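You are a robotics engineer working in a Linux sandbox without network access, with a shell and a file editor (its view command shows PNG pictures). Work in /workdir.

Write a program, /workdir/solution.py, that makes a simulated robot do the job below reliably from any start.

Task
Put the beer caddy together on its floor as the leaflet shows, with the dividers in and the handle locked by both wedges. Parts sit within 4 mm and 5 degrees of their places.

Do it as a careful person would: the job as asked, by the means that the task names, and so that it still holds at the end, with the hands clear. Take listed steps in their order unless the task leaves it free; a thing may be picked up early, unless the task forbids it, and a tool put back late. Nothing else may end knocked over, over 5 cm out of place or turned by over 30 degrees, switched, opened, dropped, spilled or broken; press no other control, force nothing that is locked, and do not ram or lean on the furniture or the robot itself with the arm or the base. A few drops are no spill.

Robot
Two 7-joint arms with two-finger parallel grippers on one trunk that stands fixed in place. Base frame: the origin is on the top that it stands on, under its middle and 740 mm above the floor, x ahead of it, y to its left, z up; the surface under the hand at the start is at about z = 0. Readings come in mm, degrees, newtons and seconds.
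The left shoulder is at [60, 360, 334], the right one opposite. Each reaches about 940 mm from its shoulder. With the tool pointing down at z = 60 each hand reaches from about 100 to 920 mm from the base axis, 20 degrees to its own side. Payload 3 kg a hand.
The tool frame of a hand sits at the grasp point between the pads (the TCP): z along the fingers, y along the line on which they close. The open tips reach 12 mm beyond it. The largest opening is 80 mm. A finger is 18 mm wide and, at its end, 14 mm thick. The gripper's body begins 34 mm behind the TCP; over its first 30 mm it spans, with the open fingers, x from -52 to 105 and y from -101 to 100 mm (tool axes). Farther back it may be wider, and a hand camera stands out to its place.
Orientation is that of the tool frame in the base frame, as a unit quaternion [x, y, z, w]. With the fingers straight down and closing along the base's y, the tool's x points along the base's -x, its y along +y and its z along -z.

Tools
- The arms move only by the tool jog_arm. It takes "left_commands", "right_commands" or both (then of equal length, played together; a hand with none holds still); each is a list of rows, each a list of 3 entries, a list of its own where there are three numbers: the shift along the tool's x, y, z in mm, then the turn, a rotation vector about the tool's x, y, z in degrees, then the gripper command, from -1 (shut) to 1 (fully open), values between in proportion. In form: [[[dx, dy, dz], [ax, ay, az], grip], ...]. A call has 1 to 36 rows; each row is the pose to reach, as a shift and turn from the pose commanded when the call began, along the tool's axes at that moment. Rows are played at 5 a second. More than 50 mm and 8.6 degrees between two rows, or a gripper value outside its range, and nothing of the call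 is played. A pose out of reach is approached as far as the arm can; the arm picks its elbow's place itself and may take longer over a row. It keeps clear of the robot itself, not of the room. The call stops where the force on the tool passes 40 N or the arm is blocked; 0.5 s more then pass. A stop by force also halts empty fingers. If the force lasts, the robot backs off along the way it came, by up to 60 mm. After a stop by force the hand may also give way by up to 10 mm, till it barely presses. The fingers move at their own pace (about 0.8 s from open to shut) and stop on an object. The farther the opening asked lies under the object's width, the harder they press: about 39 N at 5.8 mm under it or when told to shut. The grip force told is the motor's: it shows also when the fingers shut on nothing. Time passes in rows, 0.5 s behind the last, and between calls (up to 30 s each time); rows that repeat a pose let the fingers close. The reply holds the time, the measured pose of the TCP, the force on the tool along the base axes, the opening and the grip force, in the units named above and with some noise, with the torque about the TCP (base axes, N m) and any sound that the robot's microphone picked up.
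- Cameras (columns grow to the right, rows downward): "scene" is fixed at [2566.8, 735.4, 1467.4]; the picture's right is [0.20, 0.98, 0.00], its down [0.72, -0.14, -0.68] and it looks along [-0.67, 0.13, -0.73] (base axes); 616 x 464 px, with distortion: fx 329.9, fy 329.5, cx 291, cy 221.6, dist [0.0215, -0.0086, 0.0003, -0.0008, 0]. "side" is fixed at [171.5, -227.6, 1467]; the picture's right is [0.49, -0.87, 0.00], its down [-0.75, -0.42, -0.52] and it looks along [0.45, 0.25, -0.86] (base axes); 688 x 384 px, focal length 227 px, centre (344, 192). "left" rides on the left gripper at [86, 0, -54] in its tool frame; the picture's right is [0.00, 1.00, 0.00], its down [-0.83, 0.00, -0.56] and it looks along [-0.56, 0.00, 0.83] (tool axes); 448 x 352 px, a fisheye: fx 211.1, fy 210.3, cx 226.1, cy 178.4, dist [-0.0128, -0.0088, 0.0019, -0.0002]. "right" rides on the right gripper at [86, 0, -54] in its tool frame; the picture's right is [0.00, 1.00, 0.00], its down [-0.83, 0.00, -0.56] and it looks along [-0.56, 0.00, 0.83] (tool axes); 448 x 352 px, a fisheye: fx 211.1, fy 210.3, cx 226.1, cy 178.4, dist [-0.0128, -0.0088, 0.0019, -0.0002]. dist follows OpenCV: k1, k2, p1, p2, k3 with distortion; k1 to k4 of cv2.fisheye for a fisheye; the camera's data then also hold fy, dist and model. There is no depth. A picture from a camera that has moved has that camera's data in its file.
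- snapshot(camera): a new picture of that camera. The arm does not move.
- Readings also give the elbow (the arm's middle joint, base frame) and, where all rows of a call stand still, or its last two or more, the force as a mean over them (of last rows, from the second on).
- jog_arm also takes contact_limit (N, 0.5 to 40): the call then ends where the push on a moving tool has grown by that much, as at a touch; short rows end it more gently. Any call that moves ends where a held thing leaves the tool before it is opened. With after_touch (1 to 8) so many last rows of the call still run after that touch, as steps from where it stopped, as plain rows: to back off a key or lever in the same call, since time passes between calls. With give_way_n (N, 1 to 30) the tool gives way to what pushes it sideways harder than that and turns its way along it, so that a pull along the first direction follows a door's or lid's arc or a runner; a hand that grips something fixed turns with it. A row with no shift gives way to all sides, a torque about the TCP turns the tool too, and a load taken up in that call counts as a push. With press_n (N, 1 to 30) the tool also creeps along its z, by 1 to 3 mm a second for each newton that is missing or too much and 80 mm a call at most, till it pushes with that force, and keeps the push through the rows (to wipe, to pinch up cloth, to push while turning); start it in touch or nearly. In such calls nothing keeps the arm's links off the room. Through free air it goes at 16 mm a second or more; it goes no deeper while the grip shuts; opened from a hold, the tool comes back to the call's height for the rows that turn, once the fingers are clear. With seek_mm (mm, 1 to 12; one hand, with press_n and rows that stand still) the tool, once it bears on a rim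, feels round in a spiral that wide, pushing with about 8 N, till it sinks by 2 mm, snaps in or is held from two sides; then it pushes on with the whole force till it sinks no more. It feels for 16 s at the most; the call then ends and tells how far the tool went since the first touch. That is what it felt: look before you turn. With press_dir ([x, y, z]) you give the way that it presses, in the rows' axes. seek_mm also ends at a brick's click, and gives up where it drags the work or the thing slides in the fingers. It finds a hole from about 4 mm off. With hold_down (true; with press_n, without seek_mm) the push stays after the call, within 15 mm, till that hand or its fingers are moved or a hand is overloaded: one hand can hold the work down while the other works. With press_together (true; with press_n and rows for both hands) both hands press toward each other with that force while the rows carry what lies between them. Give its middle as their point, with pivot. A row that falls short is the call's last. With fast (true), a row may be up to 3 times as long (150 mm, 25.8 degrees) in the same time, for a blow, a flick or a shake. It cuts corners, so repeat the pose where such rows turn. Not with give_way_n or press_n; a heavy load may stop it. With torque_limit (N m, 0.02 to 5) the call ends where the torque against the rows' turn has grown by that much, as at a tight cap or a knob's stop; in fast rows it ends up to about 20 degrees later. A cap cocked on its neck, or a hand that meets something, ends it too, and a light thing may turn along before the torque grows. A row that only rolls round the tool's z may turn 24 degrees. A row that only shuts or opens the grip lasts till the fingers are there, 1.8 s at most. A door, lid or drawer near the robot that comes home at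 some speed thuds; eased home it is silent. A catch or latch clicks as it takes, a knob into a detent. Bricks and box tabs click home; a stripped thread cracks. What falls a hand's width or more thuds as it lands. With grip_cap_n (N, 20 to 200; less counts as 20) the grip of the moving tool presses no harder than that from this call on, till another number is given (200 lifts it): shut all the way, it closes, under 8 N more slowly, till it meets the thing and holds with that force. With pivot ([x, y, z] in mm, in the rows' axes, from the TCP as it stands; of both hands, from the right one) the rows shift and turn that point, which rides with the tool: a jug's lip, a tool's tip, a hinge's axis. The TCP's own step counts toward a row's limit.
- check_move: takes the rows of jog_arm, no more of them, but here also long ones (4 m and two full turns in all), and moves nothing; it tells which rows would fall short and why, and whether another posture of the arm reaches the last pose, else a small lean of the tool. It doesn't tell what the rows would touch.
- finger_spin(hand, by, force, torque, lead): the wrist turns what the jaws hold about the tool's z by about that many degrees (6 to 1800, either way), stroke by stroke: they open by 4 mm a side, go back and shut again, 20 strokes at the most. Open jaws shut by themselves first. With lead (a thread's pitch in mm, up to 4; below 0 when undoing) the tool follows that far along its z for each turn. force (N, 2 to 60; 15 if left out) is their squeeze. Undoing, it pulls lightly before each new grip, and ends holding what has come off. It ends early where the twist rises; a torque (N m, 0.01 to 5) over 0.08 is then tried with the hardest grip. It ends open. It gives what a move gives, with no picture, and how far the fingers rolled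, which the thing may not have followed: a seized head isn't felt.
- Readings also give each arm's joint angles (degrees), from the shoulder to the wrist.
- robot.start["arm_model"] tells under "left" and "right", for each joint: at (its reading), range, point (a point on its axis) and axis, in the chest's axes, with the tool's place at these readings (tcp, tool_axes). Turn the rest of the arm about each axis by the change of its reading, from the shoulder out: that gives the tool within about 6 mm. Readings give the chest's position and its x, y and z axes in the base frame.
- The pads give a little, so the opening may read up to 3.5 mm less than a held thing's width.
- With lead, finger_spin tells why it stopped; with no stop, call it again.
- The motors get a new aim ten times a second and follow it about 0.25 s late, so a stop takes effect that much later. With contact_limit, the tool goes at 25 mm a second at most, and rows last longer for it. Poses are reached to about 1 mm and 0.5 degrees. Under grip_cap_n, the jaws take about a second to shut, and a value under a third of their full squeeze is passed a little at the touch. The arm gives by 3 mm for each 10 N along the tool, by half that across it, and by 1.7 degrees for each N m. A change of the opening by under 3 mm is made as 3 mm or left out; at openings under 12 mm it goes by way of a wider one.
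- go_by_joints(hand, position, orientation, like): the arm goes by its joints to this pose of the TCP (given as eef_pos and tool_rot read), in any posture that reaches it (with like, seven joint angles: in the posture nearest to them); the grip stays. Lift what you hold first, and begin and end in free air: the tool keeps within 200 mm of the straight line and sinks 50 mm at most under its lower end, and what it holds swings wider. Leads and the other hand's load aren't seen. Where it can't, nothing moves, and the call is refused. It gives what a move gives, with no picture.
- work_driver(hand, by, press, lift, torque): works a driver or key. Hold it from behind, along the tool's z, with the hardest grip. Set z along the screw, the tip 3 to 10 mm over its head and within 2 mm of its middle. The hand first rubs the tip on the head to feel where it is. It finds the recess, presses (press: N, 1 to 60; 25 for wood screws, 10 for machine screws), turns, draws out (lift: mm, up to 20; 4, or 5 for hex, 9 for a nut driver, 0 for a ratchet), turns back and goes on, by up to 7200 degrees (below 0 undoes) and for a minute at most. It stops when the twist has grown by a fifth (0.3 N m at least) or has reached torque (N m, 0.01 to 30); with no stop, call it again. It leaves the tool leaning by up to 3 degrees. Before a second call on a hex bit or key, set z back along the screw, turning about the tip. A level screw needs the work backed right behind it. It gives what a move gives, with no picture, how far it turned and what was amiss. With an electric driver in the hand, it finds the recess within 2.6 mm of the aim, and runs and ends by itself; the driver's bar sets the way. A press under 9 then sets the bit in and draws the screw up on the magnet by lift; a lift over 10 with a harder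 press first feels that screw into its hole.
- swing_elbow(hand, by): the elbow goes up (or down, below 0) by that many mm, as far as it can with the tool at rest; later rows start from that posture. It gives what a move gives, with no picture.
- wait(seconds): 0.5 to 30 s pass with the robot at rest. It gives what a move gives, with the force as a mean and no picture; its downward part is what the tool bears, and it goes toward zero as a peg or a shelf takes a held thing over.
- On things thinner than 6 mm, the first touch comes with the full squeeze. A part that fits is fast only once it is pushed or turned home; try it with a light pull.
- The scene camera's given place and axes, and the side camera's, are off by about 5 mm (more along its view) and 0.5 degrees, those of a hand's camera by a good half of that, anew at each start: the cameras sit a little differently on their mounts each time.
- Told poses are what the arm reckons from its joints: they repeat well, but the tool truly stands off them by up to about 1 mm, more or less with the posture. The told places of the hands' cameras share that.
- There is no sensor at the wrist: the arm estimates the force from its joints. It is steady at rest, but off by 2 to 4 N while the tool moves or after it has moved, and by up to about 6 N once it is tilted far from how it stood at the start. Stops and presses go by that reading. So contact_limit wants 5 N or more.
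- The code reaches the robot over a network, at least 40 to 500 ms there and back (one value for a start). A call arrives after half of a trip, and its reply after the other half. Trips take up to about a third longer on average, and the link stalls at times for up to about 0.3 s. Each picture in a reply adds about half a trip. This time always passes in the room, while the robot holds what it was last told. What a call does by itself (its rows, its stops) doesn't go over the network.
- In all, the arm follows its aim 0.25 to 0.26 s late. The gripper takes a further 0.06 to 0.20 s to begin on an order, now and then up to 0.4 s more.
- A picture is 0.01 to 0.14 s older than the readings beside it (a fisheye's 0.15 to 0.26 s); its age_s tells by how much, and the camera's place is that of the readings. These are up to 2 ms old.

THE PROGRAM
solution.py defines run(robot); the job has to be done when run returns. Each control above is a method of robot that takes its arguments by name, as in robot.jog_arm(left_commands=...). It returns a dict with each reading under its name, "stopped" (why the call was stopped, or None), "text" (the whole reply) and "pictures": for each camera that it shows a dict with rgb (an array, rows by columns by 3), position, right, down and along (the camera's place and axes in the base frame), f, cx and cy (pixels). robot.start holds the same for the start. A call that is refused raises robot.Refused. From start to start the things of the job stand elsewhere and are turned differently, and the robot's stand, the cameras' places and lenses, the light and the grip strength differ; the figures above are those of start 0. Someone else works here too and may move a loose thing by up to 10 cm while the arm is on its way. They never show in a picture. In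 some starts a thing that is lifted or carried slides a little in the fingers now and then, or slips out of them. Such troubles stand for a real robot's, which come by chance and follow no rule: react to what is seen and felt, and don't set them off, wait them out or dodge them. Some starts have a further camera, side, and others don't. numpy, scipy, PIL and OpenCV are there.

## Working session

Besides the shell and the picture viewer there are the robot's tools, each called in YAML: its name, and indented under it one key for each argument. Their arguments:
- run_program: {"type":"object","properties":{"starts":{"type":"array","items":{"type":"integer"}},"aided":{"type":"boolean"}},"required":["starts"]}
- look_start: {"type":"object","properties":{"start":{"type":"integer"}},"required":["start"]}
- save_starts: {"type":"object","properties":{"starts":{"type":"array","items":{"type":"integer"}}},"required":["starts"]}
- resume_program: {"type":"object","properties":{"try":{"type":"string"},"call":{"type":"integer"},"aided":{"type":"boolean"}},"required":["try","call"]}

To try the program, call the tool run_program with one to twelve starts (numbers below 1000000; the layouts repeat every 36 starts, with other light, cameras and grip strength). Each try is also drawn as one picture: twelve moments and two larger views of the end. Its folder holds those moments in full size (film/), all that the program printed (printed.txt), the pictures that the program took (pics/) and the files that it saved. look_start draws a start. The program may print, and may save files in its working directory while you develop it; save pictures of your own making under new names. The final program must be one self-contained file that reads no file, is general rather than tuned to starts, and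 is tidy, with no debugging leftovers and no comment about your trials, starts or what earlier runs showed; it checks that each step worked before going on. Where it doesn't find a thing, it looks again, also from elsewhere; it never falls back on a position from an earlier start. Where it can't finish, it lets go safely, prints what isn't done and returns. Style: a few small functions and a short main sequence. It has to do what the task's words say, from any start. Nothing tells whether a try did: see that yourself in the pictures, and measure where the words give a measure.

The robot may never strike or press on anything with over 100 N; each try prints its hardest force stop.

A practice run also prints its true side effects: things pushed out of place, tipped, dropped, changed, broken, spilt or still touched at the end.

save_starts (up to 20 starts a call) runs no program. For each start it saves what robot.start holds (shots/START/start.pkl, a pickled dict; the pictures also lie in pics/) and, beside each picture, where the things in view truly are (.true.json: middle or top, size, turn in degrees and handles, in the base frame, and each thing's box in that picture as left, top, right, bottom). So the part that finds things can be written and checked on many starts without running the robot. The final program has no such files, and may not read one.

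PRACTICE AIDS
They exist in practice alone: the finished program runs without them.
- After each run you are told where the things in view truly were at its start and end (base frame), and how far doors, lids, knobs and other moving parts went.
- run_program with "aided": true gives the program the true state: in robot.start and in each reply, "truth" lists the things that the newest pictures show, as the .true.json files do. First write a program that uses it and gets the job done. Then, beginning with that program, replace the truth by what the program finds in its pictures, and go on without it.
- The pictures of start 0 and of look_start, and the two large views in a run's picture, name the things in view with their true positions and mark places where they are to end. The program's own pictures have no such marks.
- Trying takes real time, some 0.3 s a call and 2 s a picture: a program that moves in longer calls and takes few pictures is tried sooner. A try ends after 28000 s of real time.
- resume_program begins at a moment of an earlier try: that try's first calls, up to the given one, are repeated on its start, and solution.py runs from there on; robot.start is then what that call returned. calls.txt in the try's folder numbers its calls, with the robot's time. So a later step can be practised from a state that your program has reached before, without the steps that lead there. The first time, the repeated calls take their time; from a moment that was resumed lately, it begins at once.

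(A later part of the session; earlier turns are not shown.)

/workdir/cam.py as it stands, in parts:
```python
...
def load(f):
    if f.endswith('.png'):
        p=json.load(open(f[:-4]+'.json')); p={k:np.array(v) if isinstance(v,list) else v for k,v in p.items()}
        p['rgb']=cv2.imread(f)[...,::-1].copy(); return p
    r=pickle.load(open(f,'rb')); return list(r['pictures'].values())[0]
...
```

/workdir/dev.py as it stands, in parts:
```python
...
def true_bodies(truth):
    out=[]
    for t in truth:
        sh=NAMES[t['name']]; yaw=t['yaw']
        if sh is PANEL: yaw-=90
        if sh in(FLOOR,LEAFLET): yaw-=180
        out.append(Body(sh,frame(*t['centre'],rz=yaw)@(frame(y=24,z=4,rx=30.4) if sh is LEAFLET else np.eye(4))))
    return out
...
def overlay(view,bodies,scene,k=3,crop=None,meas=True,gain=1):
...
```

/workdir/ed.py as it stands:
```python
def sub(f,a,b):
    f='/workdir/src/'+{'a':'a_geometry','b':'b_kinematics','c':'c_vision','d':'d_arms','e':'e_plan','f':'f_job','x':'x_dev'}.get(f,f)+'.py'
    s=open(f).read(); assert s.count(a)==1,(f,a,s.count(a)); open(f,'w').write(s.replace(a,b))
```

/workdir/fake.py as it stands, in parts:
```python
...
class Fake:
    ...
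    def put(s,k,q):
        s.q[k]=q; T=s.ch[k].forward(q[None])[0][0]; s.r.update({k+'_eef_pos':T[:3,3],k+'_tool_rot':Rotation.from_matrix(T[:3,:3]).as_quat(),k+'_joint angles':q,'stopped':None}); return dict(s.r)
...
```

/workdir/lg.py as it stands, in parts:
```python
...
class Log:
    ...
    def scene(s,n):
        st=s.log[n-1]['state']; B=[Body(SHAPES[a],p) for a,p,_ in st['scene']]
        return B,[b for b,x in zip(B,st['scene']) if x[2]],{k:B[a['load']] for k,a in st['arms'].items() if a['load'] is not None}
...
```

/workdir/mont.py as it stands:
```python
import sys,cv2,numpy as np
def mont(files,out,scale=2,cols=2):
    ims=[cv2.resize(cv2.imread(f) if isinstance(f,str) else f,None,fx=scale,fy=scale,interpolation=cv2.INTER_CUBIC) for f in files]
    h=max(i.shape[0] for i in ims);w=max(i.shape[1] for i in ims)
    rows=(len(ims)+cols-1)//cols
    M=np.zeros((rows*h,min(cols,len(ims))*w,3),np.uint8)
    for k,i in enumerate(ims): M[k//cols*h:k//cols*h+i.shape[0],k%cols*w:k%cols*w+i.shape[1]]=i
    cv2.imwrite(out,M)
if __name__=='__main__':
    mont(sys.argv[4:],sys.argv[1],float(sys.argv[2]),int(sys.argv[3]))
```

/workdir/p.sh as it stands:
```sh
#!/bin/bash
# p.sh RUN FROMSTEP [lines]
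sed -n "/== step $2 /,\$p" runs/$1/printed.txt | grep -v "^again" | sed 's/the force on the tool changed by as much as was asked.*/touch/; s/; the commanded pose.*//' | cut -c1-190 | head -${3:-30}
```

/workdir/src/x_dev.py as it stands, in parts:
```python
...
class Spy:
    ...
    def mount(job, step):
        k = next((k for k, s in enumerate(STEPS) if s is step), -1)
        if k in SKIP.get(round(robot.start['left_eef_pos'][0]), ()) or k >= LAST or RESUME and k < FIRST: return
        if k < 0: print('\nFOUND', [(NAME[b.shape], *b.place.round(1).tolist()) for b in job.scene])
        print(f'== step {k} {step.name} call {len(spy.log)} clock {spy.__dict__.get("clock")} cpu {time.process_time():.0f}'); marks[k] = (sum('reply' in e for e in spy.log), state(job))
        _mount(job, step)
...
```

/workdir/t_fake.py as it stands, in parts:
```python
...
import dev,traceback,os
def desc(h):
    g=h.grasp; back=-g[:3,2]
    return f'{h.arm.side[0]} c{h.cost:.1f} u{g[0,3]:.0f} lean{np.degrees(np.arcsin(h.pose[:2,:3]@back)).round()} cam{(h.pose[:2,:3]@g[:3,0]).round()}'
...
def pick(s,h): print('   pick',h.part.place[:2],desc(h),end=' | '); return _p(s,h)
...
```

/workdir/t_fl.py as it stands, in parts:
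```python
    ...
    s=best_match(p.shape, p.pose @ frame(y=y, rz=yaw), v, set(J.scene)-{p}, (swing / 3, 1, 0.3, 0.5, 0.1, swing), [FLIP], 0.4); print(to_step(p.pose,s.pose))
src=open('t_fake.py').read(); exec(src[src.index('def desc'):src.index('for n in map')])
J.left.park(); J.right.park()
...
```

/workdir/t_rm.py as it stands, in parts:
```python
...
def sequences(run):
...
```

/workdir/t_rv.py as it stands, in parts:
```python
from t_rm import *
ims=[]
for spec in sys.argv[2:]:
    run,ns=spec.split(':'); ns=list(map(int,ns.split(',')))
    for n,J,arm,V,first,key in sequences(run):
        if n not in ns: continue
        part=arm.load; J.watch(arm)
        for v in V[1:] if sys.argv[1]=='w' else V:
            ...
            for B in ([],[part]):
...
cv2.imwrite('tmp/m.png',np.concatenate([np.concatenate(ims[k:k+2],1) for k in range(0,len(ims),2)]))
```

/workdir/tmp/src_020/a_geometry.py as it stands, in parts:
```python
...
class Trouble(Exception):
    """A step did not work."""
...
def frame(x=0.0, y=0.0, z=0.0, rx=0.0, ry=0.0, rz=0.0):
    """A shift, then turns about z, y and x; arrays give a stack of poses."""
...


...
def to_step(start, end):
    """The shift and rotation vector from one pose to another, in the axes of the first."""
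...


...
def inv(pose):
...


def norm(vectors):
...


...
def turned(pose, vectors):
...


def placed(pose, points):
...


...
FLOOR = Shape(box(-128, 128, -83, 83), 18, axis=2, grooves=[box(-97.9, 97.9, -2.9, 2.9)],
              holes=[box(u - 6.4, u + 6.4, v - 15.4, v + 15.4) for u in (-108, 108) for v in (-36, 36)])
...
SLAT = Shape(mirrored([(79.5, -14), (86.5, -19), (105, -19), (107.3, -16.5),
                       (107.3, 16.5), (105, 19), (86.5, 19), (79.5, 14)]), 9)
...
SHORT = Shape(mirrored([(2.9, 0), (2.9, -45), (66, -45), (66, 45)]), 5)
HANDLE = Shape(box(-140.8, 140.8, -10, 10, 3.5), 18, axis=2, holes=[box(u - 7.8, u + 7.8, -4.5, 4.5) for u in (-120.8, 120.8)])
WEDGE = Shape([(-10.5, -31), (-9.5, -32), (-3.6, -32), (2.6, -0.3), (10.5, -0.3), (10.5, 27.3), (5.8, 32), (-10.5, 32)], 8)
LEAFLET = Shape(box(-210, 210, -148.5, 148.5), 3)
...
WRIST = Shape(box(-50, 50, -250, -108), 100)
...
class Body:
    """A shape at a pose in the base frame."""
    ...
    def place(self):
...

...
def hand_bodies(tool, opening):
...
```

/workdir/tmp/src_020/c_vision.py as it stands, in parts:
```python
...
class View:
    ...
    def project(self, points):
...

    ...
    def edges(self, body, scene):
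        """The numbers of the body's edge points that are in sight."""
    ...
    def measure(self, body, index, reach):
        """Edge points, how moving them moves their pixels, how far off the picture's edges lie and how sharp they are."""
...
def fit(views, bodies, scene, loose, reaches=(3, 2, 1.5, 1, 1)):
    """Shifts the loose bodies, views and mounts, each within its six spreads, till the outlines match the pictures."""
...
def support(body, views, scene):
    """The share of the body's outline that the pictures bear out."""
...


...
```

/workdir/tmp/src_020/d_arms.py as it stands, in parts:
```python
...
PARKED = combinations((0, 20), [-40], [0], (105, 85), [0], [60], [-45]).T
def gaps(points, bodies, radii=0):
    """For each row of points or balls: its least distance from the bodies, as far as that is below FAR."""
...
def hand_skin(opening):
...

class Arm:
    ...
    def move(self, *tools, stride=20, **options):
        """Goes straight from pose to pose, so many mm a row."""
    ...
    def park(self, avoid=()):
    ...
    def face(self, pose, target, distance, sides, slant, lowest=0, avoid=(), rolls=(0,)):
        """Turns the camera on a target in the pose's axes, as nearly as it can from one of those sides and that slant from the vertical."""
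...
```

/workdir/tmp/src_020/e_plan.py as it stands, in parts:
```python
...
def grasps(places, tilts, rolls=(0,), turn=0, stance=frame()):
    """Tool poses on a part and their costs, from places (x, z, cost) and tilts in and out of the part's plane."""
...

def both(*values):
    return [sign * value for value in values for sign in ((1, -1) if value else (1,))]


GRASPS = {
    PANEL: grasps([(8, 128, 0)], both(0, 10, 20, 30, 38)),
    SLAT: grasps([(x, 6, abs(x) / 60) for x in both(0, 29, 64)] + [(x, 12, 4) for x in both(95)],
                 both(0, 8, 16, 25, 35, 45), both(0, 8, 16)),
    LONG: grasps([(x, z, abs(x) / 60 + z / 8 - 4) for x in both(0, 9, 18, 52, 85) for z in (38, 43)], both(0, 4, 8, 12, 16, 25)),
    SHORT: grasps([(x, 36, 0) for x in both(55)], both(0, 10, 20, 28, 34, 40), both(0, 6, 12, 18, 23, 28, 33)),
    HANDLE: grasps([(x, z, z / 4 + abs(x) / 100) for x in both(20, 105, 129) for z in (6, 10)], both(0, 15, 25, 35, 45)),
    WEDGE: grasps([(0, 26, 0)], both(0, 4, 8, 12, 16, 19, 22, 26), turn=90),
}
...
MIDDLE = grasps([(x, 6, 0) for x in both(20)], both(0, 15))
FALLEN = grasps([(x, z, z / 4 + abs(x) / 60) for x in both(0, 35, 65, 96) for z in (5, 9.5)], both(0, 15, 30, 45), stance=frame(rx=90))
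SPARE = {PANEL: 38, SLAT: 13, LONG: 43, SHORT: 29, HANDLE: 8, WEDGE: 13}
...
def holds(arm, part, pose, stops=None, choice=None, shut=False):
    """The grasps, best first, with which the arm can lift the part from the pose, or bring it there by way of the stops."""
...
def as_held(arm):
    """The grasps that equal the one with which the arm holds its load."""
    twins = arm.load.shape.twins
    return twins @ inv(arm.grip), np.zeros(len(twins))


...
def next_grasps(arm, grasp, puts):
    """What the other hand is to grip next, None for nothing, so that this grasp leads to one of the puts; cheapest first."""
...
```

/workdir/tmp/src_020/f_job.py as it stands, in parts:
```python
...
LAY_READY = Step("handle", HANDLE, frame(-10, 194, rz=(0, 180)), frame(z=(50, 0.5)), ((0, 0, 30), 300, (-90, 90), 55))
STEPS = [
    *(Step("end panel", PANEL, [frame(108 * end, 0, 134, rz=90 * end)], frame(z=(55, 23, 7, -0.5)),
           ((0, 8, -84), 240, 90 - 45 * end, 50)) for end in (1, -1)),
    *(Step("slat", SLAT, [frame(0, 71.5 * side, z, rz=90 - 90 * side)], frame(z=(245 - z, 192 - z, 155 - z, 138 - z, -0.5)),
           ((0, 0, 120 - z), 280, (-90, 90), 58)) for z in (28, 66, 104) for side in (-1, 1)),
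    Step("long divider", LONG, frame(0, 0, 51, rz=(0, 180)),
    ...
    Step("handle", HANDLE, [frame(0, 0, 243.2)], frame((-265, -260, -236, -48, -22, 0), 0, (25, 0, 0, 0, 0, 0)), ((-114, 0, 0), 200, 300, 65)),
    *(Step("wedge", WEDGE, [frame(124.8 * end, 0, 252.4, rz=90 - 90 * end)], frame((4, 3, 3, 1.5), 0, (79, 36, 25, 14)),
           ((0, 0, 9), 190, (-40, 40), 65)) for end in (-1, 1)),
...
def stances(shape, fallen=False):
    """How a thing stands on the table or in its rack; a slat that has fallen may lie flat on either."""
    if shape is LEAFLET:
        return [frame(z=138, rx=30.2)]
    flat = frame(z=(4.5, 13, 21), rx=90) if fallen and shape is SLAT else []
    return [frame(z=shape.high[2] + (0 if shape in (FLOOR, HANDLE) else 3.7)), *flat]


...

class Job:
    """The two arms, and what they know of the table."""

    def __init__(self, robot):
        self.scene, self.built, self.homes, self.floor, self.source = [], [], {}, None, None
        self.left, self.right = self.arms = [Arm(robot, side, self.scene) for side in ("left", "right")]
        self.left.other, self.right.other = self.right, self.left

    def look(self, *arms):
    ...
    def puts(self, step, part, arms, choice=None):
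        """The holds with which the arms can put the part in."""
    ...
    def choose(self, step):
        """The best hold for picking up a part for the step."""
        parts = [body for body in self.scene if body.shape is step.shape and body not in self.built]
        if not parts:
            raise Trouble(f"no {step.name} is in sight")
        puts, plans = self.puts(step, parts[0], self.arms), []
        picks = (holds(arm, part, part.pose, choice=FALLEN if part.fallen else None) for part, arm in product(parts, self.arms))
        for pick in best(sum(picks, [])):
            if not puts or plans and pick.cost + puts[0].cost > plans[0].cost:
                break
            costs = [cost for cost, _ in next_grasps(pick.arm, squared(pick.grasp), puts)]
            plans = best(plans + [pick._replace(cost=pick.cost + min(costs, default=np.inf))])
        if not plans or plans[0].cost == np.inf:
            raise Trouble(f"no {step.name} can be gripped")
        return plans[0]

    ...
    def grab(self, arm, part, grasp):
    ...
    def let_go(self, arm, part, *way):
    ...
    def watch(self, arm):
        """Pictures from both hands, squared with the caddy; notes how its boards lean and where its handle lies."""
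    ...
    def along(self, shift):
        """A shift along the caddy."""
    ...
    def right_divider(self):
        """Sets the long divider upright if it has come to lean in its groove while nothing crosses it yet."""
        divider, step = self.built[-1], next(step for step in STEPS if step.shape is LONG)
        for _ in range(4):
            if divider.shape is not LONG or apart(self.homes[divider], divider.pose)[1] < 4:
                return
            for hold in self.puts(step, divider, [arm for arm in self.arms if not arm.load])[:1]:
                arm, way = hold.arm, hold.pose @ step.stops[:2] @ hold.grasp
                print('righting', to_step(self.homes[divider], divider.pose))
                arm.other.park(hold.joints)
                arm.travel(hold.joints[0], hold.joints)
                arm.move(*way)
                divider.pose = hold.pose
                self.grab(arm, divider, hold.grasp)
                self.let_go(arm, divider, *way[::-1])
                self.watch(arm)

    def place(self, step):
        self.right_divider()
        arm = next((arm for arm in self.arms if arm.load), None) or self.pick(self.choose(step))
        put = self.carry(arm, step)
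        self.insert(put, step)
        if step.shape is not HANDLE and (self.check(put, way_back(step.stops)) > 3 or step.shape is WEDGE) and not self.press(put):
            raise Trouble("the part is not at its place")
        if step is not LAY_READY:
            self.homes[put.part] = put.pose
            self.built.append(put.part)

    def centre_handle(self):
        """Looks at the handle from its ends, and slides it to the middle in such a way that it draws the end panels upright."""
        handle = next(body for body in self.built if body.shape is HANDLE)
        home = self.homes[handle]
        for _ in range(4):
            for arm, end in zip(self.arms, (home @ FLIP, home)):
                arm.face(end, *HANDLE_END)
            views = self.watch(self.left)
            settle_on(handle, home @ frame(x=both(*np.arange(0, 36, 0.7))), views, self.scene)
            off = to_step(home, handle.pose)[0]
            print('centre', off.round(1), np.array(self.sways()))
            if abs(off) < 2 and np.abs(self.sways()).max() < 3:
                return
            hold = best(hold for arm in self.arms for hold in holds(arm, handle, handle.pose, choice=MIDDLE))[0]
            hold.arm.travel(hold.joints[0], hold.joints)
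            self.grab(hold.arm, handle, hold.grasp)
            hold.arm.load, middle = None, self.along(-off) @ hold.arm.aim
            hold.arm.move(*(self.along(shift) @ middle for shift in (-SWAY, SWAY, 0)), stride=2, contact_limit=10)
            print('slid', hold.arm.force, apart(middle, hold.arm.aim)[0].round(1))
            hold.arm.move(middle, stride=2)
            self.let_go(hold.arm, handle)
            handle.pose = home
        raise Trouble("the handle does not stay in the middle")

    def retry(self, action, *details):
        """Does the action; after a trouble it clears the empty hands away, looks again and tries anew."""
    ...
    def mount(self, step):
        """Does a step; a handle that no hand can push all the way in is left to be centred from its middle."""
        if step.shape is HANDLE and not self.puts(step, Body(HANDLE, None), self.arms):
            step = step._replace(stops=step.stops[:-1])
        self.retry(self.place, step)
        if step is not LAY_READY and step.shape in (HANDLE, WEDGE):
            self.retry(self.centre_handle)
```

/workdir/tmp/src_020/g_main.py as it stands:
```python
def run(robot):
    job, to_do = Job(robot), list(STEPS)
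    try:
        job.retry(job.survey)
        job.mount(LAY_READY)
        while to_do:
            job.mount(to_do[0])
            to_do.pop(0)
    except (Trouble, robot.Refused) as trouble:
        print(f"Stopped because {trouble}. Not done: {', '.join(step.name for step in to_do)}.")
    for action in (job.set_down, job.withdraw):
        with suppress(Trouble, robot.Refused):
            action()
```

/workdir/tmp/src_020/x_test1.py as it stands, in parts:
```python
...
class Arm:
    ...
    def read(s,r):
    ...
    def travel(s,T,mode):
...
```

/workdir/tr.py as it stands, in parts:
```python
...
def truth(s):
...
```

View /workdir/tmp/m.png

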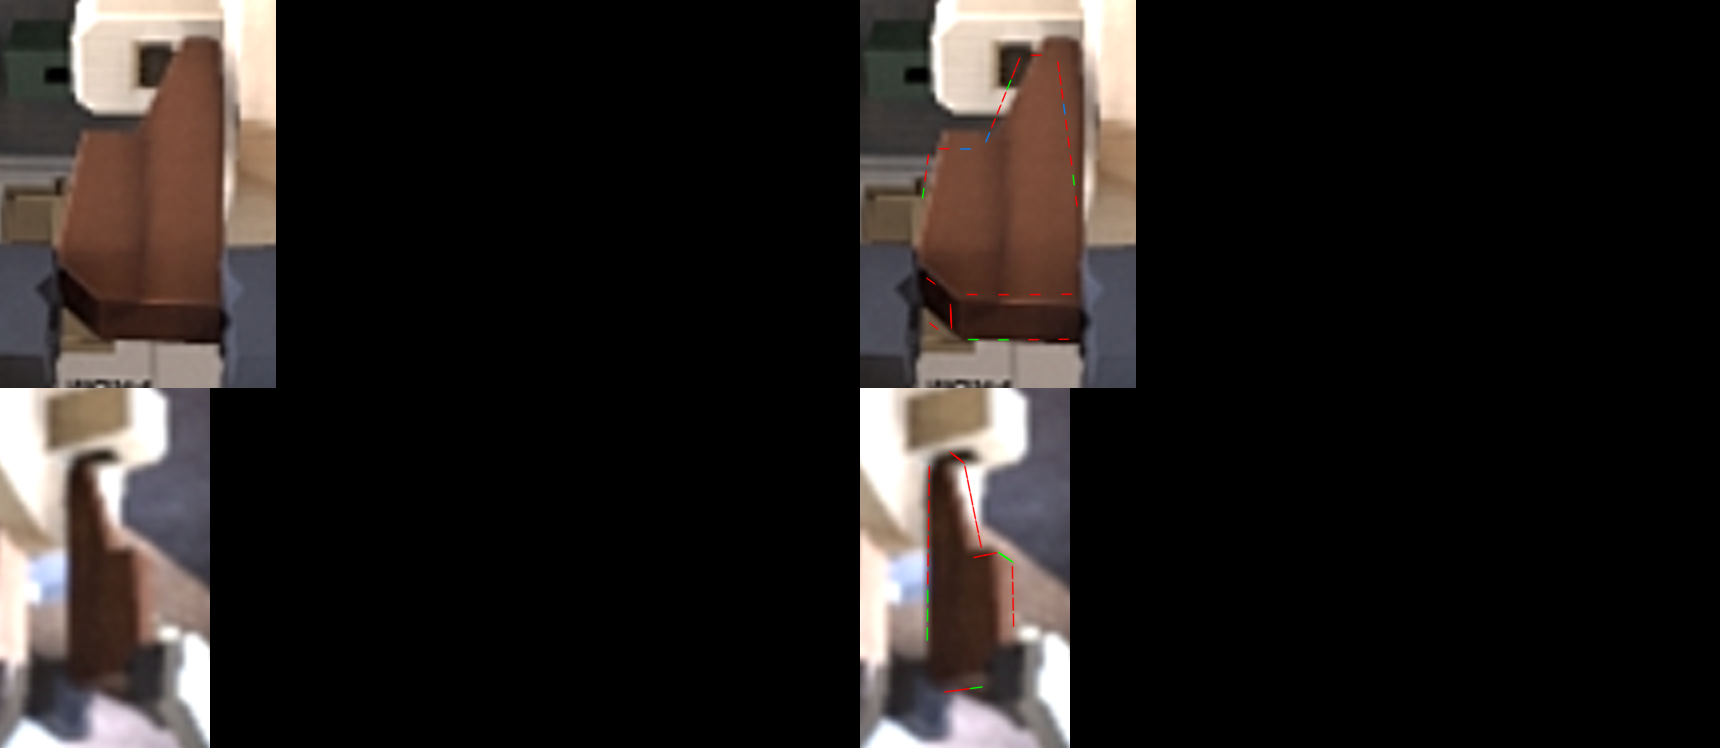

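```bash
cd /workdir && ./p.sh 020_start27 12 22 | grep -v "^  #" | sed 's/  */ /g; s/^\[[^]]*\] //' | cut -c1-150; cat > t_wd.py <<'E'
from t_rm import *
for run in sys.argv[1:]:
    out=[]
    for n,J,arm,V,first,key in sequences(run):
        part=arm.load
        if part.shape is not WEDGE: continue
        J.watch(arm); others=set(J.scene)-{part}; b=Body(WEDGE,part.pose); res=[]
        best=None
        for p in part.pose@frame(z=26)@frame(rx=[0,3,-3,0,0],ry=[0,0,0,3,-3])@frame(z=-26):
            c=Body(WEDGE,p); fit(V[:1],[c],others,{c:(1,1,1,1,1,.05)},(3,2,1.5,1,1)); s=support(c,V[:1],others)
            if not best or s>best[0]: best=(s,c)
        tip=lambda q:(inv(part.pose)@q.pose@(-7,0,-32,1))[:3]-(-7,0,-32)
        fit(V,[b],others,{b:(1,1,1,1,1,.05)},(4,3,2,1.5,1))
        out.append(f'{n}{arm.side[0]} {support(part,V[:1],others):.2f} own {best[0]:.2f}{tip(best[1]).round(1)} both {support(b,V,others):.2f}{tip(b).round(1)}')
    print(run); print(*out[:12],sep='\n')
E
python t_wd.py 020_start27 020_start29 | sed 's/  */ /g' > tmp/o.txt & python t_rv.py b 020_start27:816; wait; cat tmp/o.txt
```

```text
== step 12 wedge call 792 clock 1446.6 cpu 268
pick left [ 389.5 -284.8 35.9] moved [-0.1 0.0 0.0 -0.0 0.0 -3.4]
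width 20.5 force [-0.3 0.6 1.3]
in hand 0.62 [-0.1 -0.7 0.9 -1.3 0.0 -0.0] 0.15
in hand 0.71 [ 0.1 0.3 0.1 -0.8 -0.0 0.0] 0.28
stop [ 3.0 0.0 36.0] nudge [0.0 0.0 0.0] True [-0.8 2.2 0.8] lag 0.0 sway [1.7 0.0] off [ 0.1 0.1 -0.0 -0.6 -0.1 0.2]
in hand 0.59 [-0.1 -0.0 -0.0 -0.0 0.0 -0.0] 0.02
stop [ 3.0 0.0 25.0] nudge [0.0 0.0 0.0] False [-1.7 1.5 3.1] lag 6.6 sway [1.7 1.1] off [ 0.3 0.6 6.6 -0.2 0.0 0.2]
in hand 0.54 [-0.0 0.1 -0.0 -0.0 -0.0 0.0] 0.05
stop [ 3.0 0.0 25.0] nudge [0.0 0.0 0.0] False [-2.2 1.4 3.1] lag 6.6 sway [1.7 1.1] off [-0.5 0.6 6.5 -0.3 0.0 0.2]
in hand 0.54 [-0.2 0.1 -0.0 -0.0 -0.0 0.0] 0.15
stop [ 3.0 0.0 25.0] nudge [0.0 0.5 0.0] False [-1.4 2.0 2.2] lag 6.4 sway [1.7 1.7] off [-0.0 0.6 6.4 -0.3 0.0 0.2]
in hand 0.57 [-0.0 0.2 0.1 -0.1 0.0 -0.0] 0.16
stop [ 3.0 0.0 25.0] nudge [ 0.0 -0.5 0.0] True [-0.3 0.6 2.3] lag 0.1 sway [1.7 1.7] off [-0.1 -0.4 0.0 -0.4 0.0 0.2]
in hand 0.5 [ 0.2 -0.0 -0.1 -0.0 -0.0 0.0] 0.0
stop [ 1.5 0.0 14.0] nudge [0.0 0.0 0.0] True [-2.2 1.6 1.3] lag -0.2 sway [1.7 0.6] off [ 0.1 -0.6 -0.2 0.1 0.0 0.2]
placed [ 0.4 -0.2 1.2 -0.3 0.0 0.0] 0.64 [0.0 0.6]
pressed [-0.7 2.2 2.9] -1.1
020_start27
806l 0.50 own 0.65[-0.4 -1.5 1.4] both 0.65[-0.3 -1.2 0.9]
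811l 0.53 own 0.69[-0.1 -0.6 0.8] both 0.71[-0.1 0. 0.1]
816l 0.58 own 0.61[-0.5 -2.3 0. ] both 0.63[-0.3 0. -0.6]
822l 0.58 own 0.65[-1.1 -0.6 0.2] both 0.57[-0.2 0.7 -0.8]
828l 0.61 own 0.62[-1.1 -0.7 0.3] both 0.60[-0.3 0.7 -0.7]
834l 0.42 own 0.55[-0.4 -0.5 0.6] both 0.66[-0.2 0.8 -0.4]
839l 0.39 own 0.65[-2.1 -0.7 0.5] both 0.60[ 0.1 0. -0.1]
919r 0.52 own 0.61[-0.1 -0.3 0.5] both 0.68[-0.1 -0.1 1.2]
924r 0.52 own 0.55[ 0.4 -0.1 0. ] both 0.70[ 0.6 -0.1 -0.2]
929r 0.55 own 0.65[ 0.2 2.4 -0.2] both 0.78[-0.1 1. 0.3]
934r 0.44 own 0.79[0.9 1.2 0.5] both 0.73[1. 1.1 0.4]
020_start29
714l 0.22 own 0.61[-0.9 -2.6 0.8] both 0.60[-0.8 -0.5 0.7]
719l 0.58 own 0.61[-0.3 -2.1 0.6] both 0.51[-0.3 0.1 0.4]
724l 0.33 own 0.61[ 0.2 -2.5 0.1] both 0.44[ 0.4 -0.2 -0.2]
729l 0.46 own 0.57[ 0. -2.5 0.5] both 0.55[-0.4 0.7 -0.8]
761r 0.25 own 0.76[0.4 2.8 1.1] both 0.69[0.3 1. 0.9]
766r 0.50 own 0.65[-0.8 2.6 0.3] both 0.71[-0.5 0.5 0.4]
771r 0.48 own 0.61[-0.2 0.8 0.1] both 0.63[-0.3 0.7 -0.2]
776r 0.50 own 0.58[-0.3 0.9 0.3] both 0.56[-0.4 1.1 0.2]
```

View /workdir/tmp/m.png

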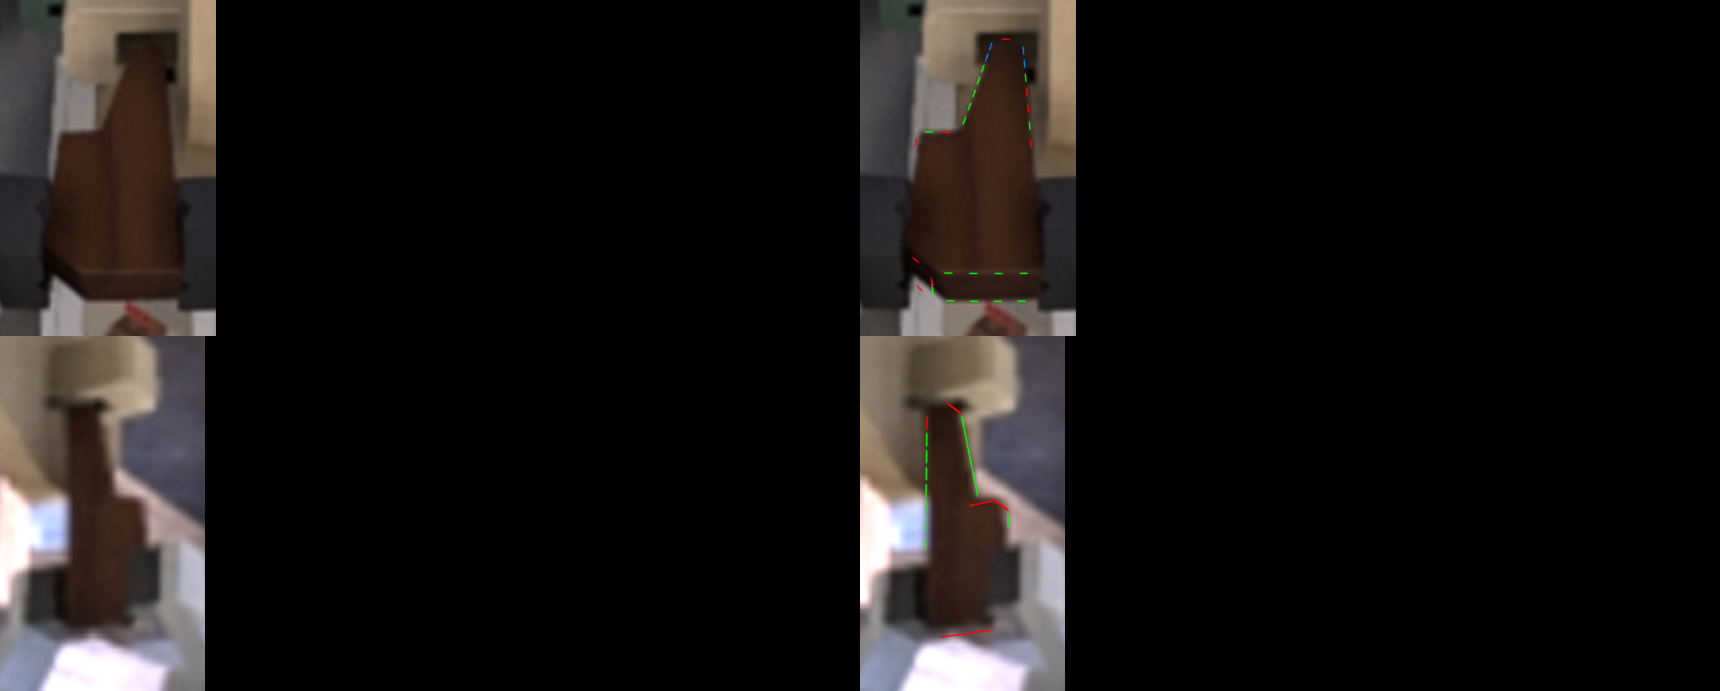

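```bash
cd /workdir && cat > t_wg.py <<'E'
from fake import *
G=grasps([(1.5, z, 0) for z in (16,)], both(0, 8, 16, 25), both(0, 4, 8, 12, 16, 20, 25))
for n in map(int,sys.argv[1:]):
    R=Fake(n); J=Job(R); J.scene+=true_bodies(truth(n)); J.floor=[b for b in J.scene if b.shape is FLOOR][0]; J.built.append(J.floor)
    lf=[b for b in J.scene if b.shape is LEAFLET]
    if not lf: continue
    for st in STEPS[:12]:
        p=next((b for b in J.scene if b.shape is st.shape and b not in J.built),None)
        if p is None: p=Body(st.shape,None); J.scene.append(p)
        p.pose=J.floor.pose@st.goals[0]; J.built.append(p)
    out=[]
    for w in [b for b in J.scene if b.shape is WEDGE]:
        for a in J.arms:
            H=holds(a,w,w.pose,choice=G); out.append(f"{w.place[0]:.0f}{a.side[0]}:"+('-' if not H else '%.1f%s'%(H[0].cost,np.degrees(np.arcsin(-(w.pose@H[0].grasp)[:2,2])).round().astype(int))))
    print(n,round(lf[0].place[1]-J.floor.place[1]),*out,flush=True)
E
python t_wg.py 0 2 4 6 8 10 12 18 26 > tmp/o.txt & python t_wg.py 1 3 5 7 24 25 28 29 30; wait; cat tmp/o.txt
```

```text
1 -242 389l:7.5[ 0 16] 389r:8.0[ 0 16] 730l:- 730r:5.4[0 8]
3 -248 389l:4.4[0 8] 389r:4.9[0 8] 730l:- 730r:5.5[0 8]
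5 -236 390l:2.3[-25   0] 390r:4.7[-25   0] 730l:- 730r:-
7 -253 389l:2.2[-8  0] 389r:3.0[0 0] 730l:- 730r:8.4[0 8]
24 -243 390l:0.5[0 0] 390r:1.1[0 0] 730l:- 730r:5.7[0 8]
25 -247 390l:6.7[-8 16] 390r:7.3[-8 16] 730l:- 730r:3.6[0 4]
28 -239 390l:8.1[-8 20] 390r:8.9[-8 20] 730l:- 730r:5.2[0 8]
29 -243 390l:4.2[0 8] 390r:4.7[0 8] 730l:- 730r:8.6[ 0 12]
30 -248 390l:7.0[-8 16] 390r:7.7[-8 16] 730l:- 730r:2.5[0 0]
0 -233 390l:8.0[-8 20] 390r:8.6[ 0 16] 730l:- 730r:8.7[ 0 12]
2 -235 389l:6.5[ 0 12] 389r:7.0[ 0 12] 730l:- 730r:-
4 -239 390l:6.9[-8 16] 390r:7.6[-8 16] 730l:- 730r:8.5[ 0 12]
6 -259 390l:2.5[0 4] 390r:3.1[0 4] 730l:- 730r:2.8[0 4]
8 -254 390l:3.3[0 4] 390r:3.9[0 4] 730l:- 730r:3.5[0 4]
10 -238 390l:7.1[-8 16] 390r:7.8[-8 16] 730l:- 730r:8.5[ 0 12]
12 -244 390l:0.7[-16   0] 390r:1.6[0 0] 730l:- 730r:8.6[ 0 12]
26 -235 390l:7.1[-8 16] 390r:7.9[-8 16] 730l:- 730r:-
```

```bash
cd /workdir && cat > t_wo.py <<'E'
from t_rm import *
from collections import defaultdict
D=[]
for run in ['020_start24','020_start25','020_start27','020_start29','020_start30','019_start17','019_start19']:
    for n,J,arm,V,first,key in sequences(run):
        part=arm.load
        if part.shape is not WEDGE or not first: continue
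        J.watch(arm); D.append((run,n,V,set(J.scene)-{part},part))
acc=defaultdict(list); ims=[]
for run,n,V,others,part in D:
    b=Body(WEDGE,part.pose); fit(V,[b],others,{b:(1,1,1,1,.05,.05)},(4,3,2,1.5,1,1))
    for k,v in enumerate(V):
        i=v.edges(b,others); pts,rates,off,sh=v.measure(b,i,1.5); out=turned(b.pose,WEDGE.side[i]+WEDGE.face[i]); sg=np.sign((rates*out).sum(1))
        for j,o,s,r in zip(i,off*sg,sh,rates):
            if s>.04 and abs(WEDGE.along[j][1])<.5: acc[k,tuple(WEDGE.side[j].round(1)[::2].tolist()),bool(WEDGE.points[j][2]>-5)].append(o/norm(r))
    v=V[0]; c=v.project(b.place+(0,0,8)).astype(int); ims.append(overlay(v,[],others,5,(c[0]-28,c[1]-42,c[0]+28,c[1]+42),gain=1.5))
for k in sorted(acc): print(k,len(acc[k]),np.percentile(acc[k],[25,50,75]))
mont(ims[:6],'tmp/m.png',1,6)
E
python t_wo.py; grep -A12 '"walnut wedge"' shots/0/pics/*left.true.json | tr -d ' \n' | cut -c1-300
```

```text
(0, (-1.0, 0.0), False) 67 [0.01 0.2  0.41]
(0, (-1.0, 0.0), True) 27 [-0.05  0.13  0.35]
(0, (0.0, -1.0), False) 14 [-0.39 -0.01  0.1 ]
(0, (0.0, -1.0), True) 25 [0.3  0.62 0.85]
(0, (0.0, 1.0), True) 91 [-0.03  0.1   0.26]
(0, (0.7, 0.7), True) 23 [-0.89 -0.3   0.07]
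(0, (1.0, -0.2), False) 76 [-0.08  0.07  0.21]
(0, (1.0, -0.2), True) 14 [0.22 0.35 0.52]
(0, (1.0, 0.0), True) 15 [-0.41 -0.2   0.03]
(1, (-1.0, 0.0), False) 67 [-0.03  0.13  0.34]
(1, (-1.0, 0.0), True) 43 [-0.35 -0.15  0.06]
(1, (0.0, -1.0), False) 13 [-0.14 -0.06  0.42]
(1, (0.0, -1.0), True) 28 [1.75 2.11 2.43]
(1, (0.0, 1.0), True) 49 [-0.01  0.15  0.25]
(1, (1.0, -0.2), False) 82 [0.13 0.48 0.76]
(1, (1.0, -0.2), True) 13 [0.4  0.66 0.78]
(1, (1.0, 0.0), True) 45 [-0.19  0.05  0.36]
{"time_s":0.0,"things":[{"name":"endpanel","centre":[850.0,-300.0,145.0],"size":[12.0,166.0,284.0],"yaw":90.0,"tilt":0,"foot_top_z":[3.0,287.0],"box":[33,173,123,308]},{"name":"sideslat","centre":[819.0,-131.0,20.0],"size":[215.0,9.0,38.0],"yaw":-90.0,"tilt":0,"foot_top_z":[0.0,40.0],"box":[111,184,
```

View /workdir/tmp/m.png

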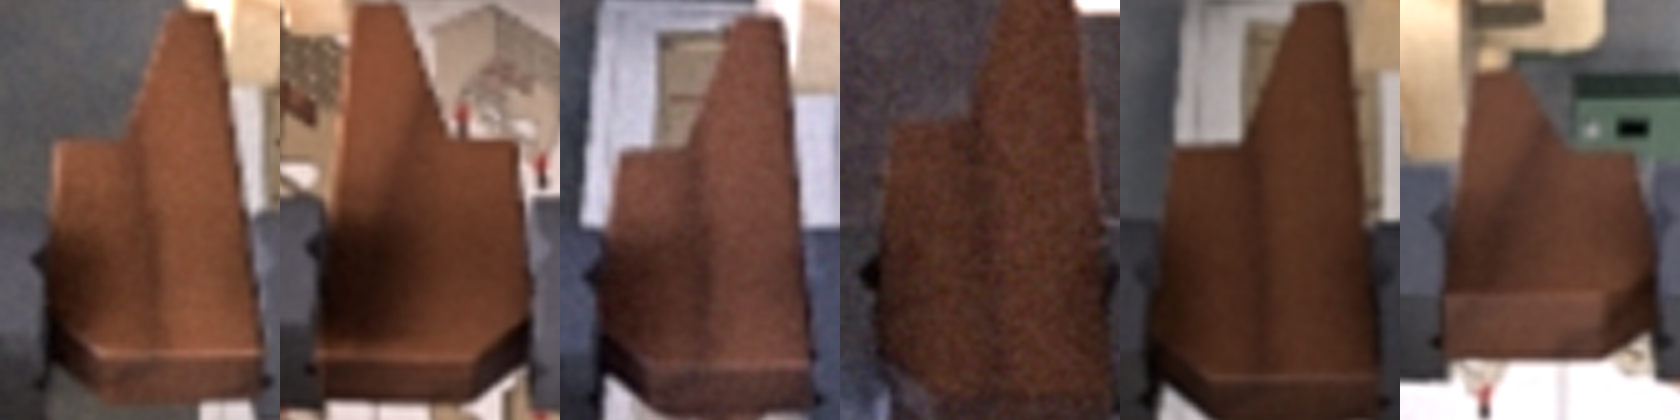

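```bash
cd /workdir && python - <<'E'
from ed import sub
sub('a','(-3.6, -32), (2.6, -0.3), (10.5, -0.3), (10.5, 27.3), (5.8, 32)','(-3.5, -32), (2.7, -2.5), (10.5, -2.5), (10.5, 27), (5.5, 32)')
E
python t_wo.py > tmp/o.txt & python t_wd.py 020_start27 020_start29 | sed 's/  */ /g'; wait; cat tmp/o.txt
```

```text
020_start27
806l 0.43 own 0.69[0.5 0.4 0.7] both 0.67[-0.2 -0.8 1.2]
811l 0.46 own 0.58[0.5 2.6 0.5] both 0.71[-0.1 0.4 0.3]
816l 0.49 own 0.51[-0.6 -0. 0.2] both 0.62[-0.6 -0.2 0.5]
822l 0.49 own 0.60[-1.6 -0.2 0.3] both 0.58[-0.5 0.2 0.2]
828l 0.46 own 0.54[-0.6 0.1 0.2] both 0.64[-0.6 0.3 0.3]
834l 0.50 own 0.52[-1.4 -0. 0.5] both 0.60[0.2 0.4 0.1]
839l 0.41 own 0.46[-2. -0.1 0.4] both 0.59[-0.2 -0.1 0.2]
919r 0.41 own 0.75[-0.2 -0.3 0.6] both 0.83[-0.2 -0.1 1.2]
924r 0.50 own 0.70[ 0.5 -0.1 0.1] both 0.76[ 0.5 -0.1 -0.1]
929r 0.73 own 0.74[ 0.1 -0.1 0.1] both 0.79[-0.4 -0.1 0.3]
934r 0.32 own 0.73[ 1. -0.1 0.3] both 0.78[ 0.5 -0.2 0.3]
020_start29
714l 0.14 own 0.69[-0.6 0. 0.7] both 0.70[-0.6 -0.6 0.8]
719l 0.55 own 0.65[0.2 2.1 0.9] both 0.56[-0. 0.3 0.6]
724l 0.49 own 0.53[0.2 2.2 0.4] both 0.57[ 0.5 0.1 -0.1]
729l 0.38 own 0.50[-0. 2.5 0.7] both 0.56[-0. 0.9 0.3]
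761r 0.26 own 0.71[ 0.6 -0.3 0.8] both 0.76[0.2 0.1 1. ]
766r 0.46 own 0.66[-0.2 -0.8 -0.1] both 0.73[-0.7 -0.4 0.2]
771r 0.59 own 0.70[-0.5 -0.4 -0.1] both 0.73[-0.3 -0.3 -0.3]
776r 0.44 own 0.54[-0.1 -2.2 0.2] both 0.55[-0.5 0.1 0.1]
(0, (-1.0, 0.0), False) 66 [0.   0.13 0.31]
(0, (-1.0, 0.0), True) 25 [-0.15  0.11  0.2 ]
(0, (0.0, -1.0), False) 14 [-0.33 -0.03  0.14]
(0, (0.0, -1.0), True) 25 [-0.71 -0.59 -0.38]
(0, (0.0, 1.0), True) 103 [-0.05  0.07  0.21]
(0, (0.7, 0.7), True) 29 [-0.66 -0.38 -0.19]
(0, (1.0, -0.2), False) 76 [-0.07  0.01  0.14]
(0, (1.0, 0.0), True) 15 [-0.24 -0.13  0.23]
(1, (-1.0, 0.0), False) 67 [-0.2   0.05  0.2 ]
(1, (-1.0, 0.0), True) 44 [-0.57 -0.27 -0.03]
(1, (0.0, -1.0), False) 13 [0.   0.16 0.27]
(1, (0.0, -1.0), True) 28 [-0.14  0.06  0.3 ]
(1, (0.0, 1.0), True) 49 [-0.19  0.04  0.21]
(1, (0.7, 0.7), True) 2 [-0.37 -0.31 -0.24]
(1, (1.0, -0.2), False) 82 [-0.04  0.35  0.69]
(1, (1.0, 0.0), True) 45 [-0.01  0.2   0.42]
```

```bash
cd /workdir && python - <<'E'
from ed import sub
sub('a','(2.7, -2.5), (10.5, -2.5), (10.5, 27), (5.5, 32)','(2.9, -1.5), (10.5, -1.5), (10.5, 26.7), (5.3, 32)')
sub('f','[frame(124.8 * end, 0, 252.4, rz=90 - 90 * end)], frame((4, 3, 3, 1.5), 0, (79, 36, 25, 14))','[frame(124.8 * end, 0, 253.5, rz=90 - 90 * end)], frame((4, 3, 2), 0, (75, 35, 22))')
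sub('e','''    WEDGE: grasps([(0, 26, 0)], both(0, 4, 8, 12, 16, 19, 22, 26), turn=90),''','''    WEDGE: joined(grasps([(0, 17, 0)], both(0, 4, 8, 12, 16, 19, 22, 26), turn=90), grasps([(-5.5, 19, 0)], [0], stance=frame(rx=180))),''')
sub('e','''def both(*values):''','''def joined(*choices):
    return [np.concatenate(part) for part in zip(*choices)]


def both(*values):''')
sub('e','''FALLEN = grasps([(x, z, z / 4 + abs(x) / 60) for x in both(0, 35, 65, 96) for z in (5, 9.5)], both(0, 15, 30, 45), stance=frame(rx=90))''','''FLAT = {SLAT: frame(rx=[90]), WEDGE: frame(rx=(90, -90), rz=(90, -90))}
FLAT_GRASPS = {
    SLAT: grasps([(x, z, z / 4 + abs(x) / 60) for x in both(0, 35, 65, 96) for z in (5, 9.5)], both(0, 15, 30, 45), stance=FLAT[SLAT]),
    WEDGE: joined(*(grasps([(16, 9.5, 0)], both(0, 15), stance=stance) for stance in FLAT[WEDGE])),
}''')
sub('e','''    """The grasps that equal the one with which the arm holds its load."""
    twins = arm.load.shape.twins
    return twins @ inv(arm.grip), np.zeros(len(twins))''','''    """The grasps that equal the one with which the arm holds its load; a wedge in the very fingertips tilts too easily."""
    poses = arm.load.shape.twins @ inv(arm.grip)
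    return poses, np.where((poses[:, 2, 3] > 30) & (arm.load.shape is WEDGE), np.inf, 0)''')
sub('f','choice=FALLEN if part.fallen else None','choice=FLAT_GRASPS.get(part.shape) if part.fallen else None')
sub('f','''a slat that has fallen may lie flat on either."""''','''one that has fallen may lie flat on either."""''')
sub('f','''    flat = frame(z=(4.5, 13, 21), rx=90) if fallen and shape is SLAT else []
''','''    flat = [frame(z=z) @ pose for pose in FLAT.get(shape, ()) for z in (4.3, 13, 21) if fallen]
''')
sub('f','''            for hold in self.puts(step, divider, [arm for arm in self.arms if not arm.load])[:1]:
                arm, way = hold.arm, hold.pose @ step.stops[:2] @ hold.grasp
                print('righting', to_step(self.homes[divider], divider.pose))
                arm.other.park(hold.joints)
                arm.travel(hold.joints[0], hold.joints)
                arm.move(*way)
                divider.pose = hold.pose
                self.grab(arm, divider, hold.grasp)
                self.let_go(arm, divider, *way[::-1])
                self.watch(arm)
''','''            print('righting', to_step(self.homes[divider], divider.pose))
            hold = come_to(self.puts(step, divider, self.arms))
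            divider.pose, way = hold.pose, hold.pose @ step.stops[:2] @ hold.grasp
            hold.arm.move(*way)
            self.grab(hold.arm, divider, hold.grasp)
            self.let_go(hold.arm, divider, *way[::-1])
            self.watch(hold.arm)
''')
sub('f','''class Job:''','''def come_to(holds_found):
    """Brings a free hand before the best of the holds, with the other arm parked; gives that hold."""
    for hold in best(hold for hold in holds_found if not hold.arm.load):
        hold.arm.other.park(hold.joints)
        hold.arm.travel(hold.joints[0], hold.joints)
        return hold
    raise Trouble("no free hand reaches the part")


class Job:''')
sub('f','''            hold = best(hold for arm in self.arms for hold in holds(arm, handle, handle.pose, choice=MIDDLE))[0]
            hold.arm.travel(hold.joints[0], hold.joints)
''','''            hold = come_to(hold for arm in self.arms for hold in holds(arm, handle, handle.pose, choice=MIDDLE))
''')
sub('f','''        self.right_divider()
        arm =''','''        if step.shape is SHORT:
            self.right_divider()
        if step.shape is WEDGE:
            self.centre_handle()
        arm =''')
sub('f','''        self.retry(self.place, step)
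        if step is not LAY_READY and step.shape in (HANDLE, WEDGE):
            self.retry(self.centre_handle)
''','''        self.retry(self.place, step)
''')
sub('g_main','''            to_do.pop(0)
''','''            to_do.pop(0)
        job.retry(job.centre_handle)
''')
sub('g_main',"""{', '.join(step.name for step in to_do)}.")""","""{', '.join(step.name for step in to_do) or 'centring the handle'}.")""")
E
cat > t_wg.py <<'E'
from fake import *
import dev
src=open('t_fake.py').read(); exec(src[src.index('def desc'):src.index('for n in map')])
Job.centre_handle=lambda s:None
def setup(n):
    R=Fake(n); J=Job(R); J.scene+=true_bodies(truth(n)); J.floor=[b for b in J.scene if b.shape is FLOOR][0]; J.built.append(J.floor)
    if not any(b.shape is LEAFLET for b in J.scene): J.scene.append(Body(LEAFLET,frame(598,J.floor.place[1]-240,138,rx=30.2)))
    for st in STEPS[:12]:
        p=next((b for b in J.scene if b.shape is st.shape and b not in J.built),None)
        if p is None: p=Body(st.shape,None); J.scene.append(p)
        J.homes[p]=p.pose=J.floor.pose@st.goals[0]; J.built.append(p)
    for a in J.arms: a.read(R.put(a.side,PARKED[0]*1.)); a.aim=a.tool
    return J
if sys.argv[1]=='all':
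  for n in map(int,sys.argv[2:]):
    J=setup(n); print(n,*[f"{w.place[0]:.0f}:{min([h.cost for a in J.arms for h in holds(a,w,w.pose)],default=99):.1f}" for w in J.scene if w.shape is WEDGE],end=' | ',flush=True)
else:
  for n,k in ((0,12),(26,13)):
    J=setup(n); a=J.pick(J.choose(STEPS[k])); a.grip=a.grip@frame(z=-15,rx=3); J.mount(STEPS[k]); print(J.left.robot.t)
  for n,k,p in ((0,12,frame(375,-165,4,rz=-69)@FLAT[WEDGE][0]),(26,13,frame(760,-200,4,rz=20)@FLAT[WEDGE][1])):
    J=setup(n); W=[b for b in J.scene if b.shape is WEDGE]; J.scene.remove(W[0]); W[1].pose=p; J.mount(STEPS[k]); print(J.left.robot.t)
E
python t_wg.py all $(seq 0 35) > tmp/o.txt 2>&1 & python t_wg.py x 2>&1 | tail -8 | cut -c1-400; wait; cat tmp/o.txt
```

```text
    ~~~~~~~~~~^^^^^^^^^^^^^^^^^^
  File "<string>", line 5, in <lambda>
  File "/workdir/src/f_job.py", line 366, in place
    arm = next((arm for arm in self.arms if arm.load), None) or self.pick(self.choose(step))
                                                                          ~~~~~~~~~~~^^^^^^
  File "/workdir/src/f_job.py", line 165, in choose
    raise Trouble(f"no {step.name} can be gripped")
dev.Trouble: no wedge can be gripped
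0 390:0.7 730:1.2 | 1 389:0.7 730:0.9 | 2 389:0.6 730:1.2 | 3 389:0.6 730:0.9 | 4 390:0.6 730:1.0 | 5 390:0.6 730:1.2 | 6 390:0.6 730:0.9 | 7 389:0.6 730:1.0 | 8 390:0.6 730:0.9 | 9 390:0.6 730:1.1 | 10 390:0.6 730:1.0 | 11 390:0.6 730:1.2 | 12 390:0.6 730:1.1 | 13 390:0.6 730:1.0 | 14 390:0.6 730:1.0 | 15 390:0.6 730:1.2 | 16 390:0.6 730:1.0 | 17 390:0.6 730:0.9 | 18 390:1.4 730:1.0 | 19 390:0.6 730:0.9 | 20 390:0.6 730:0.9 | 21 390:0.6 730:1.2 | 22 390:0.6 730:1.2 | 23 390:0.6 730:0.9 | 24 390:0.6 730:1.0 | 25 390:0.6 730:0.9 | 26 390:0.8 730:1.1 | 27 390:0.6 730:0.9 | 28 390:0.8 730:0.9 | 29 390:0.6 730:1.2 | 30 390:0.6 730:0.9 | 31 390:0.6 730:0.9 | 32 389:0.6 730:0.9 | 33 390:0.7 730:0.9 | 34 390:0.6 730:0.9 | 35 390:0.6 730:1.1 | 
```

```bash
cd /workdir && python t_wg.py x 2>&1 | head -5 | cut -c1-400; cat > t_x.py <<'E'
import sys; sys.argv=['','all']
exec(open('t_wg.py').read())
for n,k,p in ((0,12,frame(375,-165,4,rz=-69)@FLAT[WEDGE][0]),(26,13,frame(760,-200,4,rz=20)@FLAT[WEDGE][1])):
    J=setup(n); W=[b for b in J.scene if b.shape is WEDGE]; J.scene.remove(W[0]); w=W[1]; w.pose=p; puts=J.puts(STEPS[k],w,J.arms)
    H=[h for a in J.arms for h in holds(a,w,p,choice=FLAT_GRASPS[WEDGE])]; print(len(puts),[(h.arm.side[0],h.grasp[:3,3].tolist(),len(next_grasps(h.arm,h.grasp,puts))) for h in H[:3]])
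P=GRASPS[WEDGE][0]
for g in list(FLAT_GRASPS[WEDGE][0][:6])+list(P[:2]):
    hand = hand_bodies(g, 34) + [Body(WRIST, g)]; print(g[:3,0],g[:3,2],gaps(placed(P[-2:], np.r_[hand_skin(34), WRIST.skin]), hand))
E
python t_x.py | cut -c1-300
```

```text
   pick [ 390. -285.] l c1.1 u0 lean[-0. -8.] cam[0. 1.] | eye 240 az-124 sl92 | eye 240 az40 sl45 | eye 190 az-100 sl80 | put l c0.3 u-0 lean[ 0. -0.] cam[0. 1.] | 80.44983631336851
   pick [ 730. -335.] r c1.6 u0 lean[ -0. -16.] cam[0. 1.] | eye 240 az156 sl129 | eye 240 az-105 sl51 | eye 190 az80 sl80 | put r c0.3 u0 lean[ 0. -0.] cam[ 0. -1.] | 88.26964654775874
Traceback (most recent call last):
  File "/workdir/t_wg.py", line 21, in <module>
    J=setup(n); W=[b for b in J.scene if b.shape is WEDGE]; J.scene.remove(W[0]); W[1].pose=p; J.mount(STEPS[k]); print(J.left.robot.t)
48 []
24 []
[ 0. -0.  1.] [-0. -1. -0.] [7.89 7.89]
[-0.  0. -1.] [ 0. -1. -0.] [-4.94 -4.1 ]
[ 0.   -0.26  0.97] [-0.   -0.97 -0.26] [14.24 14.24]
[-0.    0.26 -0.97] [ 0.   -0.97 -0.26] [-10.6 -10.6]
[0.   0.26 0.97] [-0.   -0.97  0.26] [-5.5 -5.5]
[-0.   -0.26 -0.97] [ 0.   -0.97  0.26] [-2.4 -3.5]
[0. 1. 0.] [ 0. -0. -1.] [14.15 14.15]
[-0. -1.  0.] [-0.  0. -1.] [14.15 14.15]
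```

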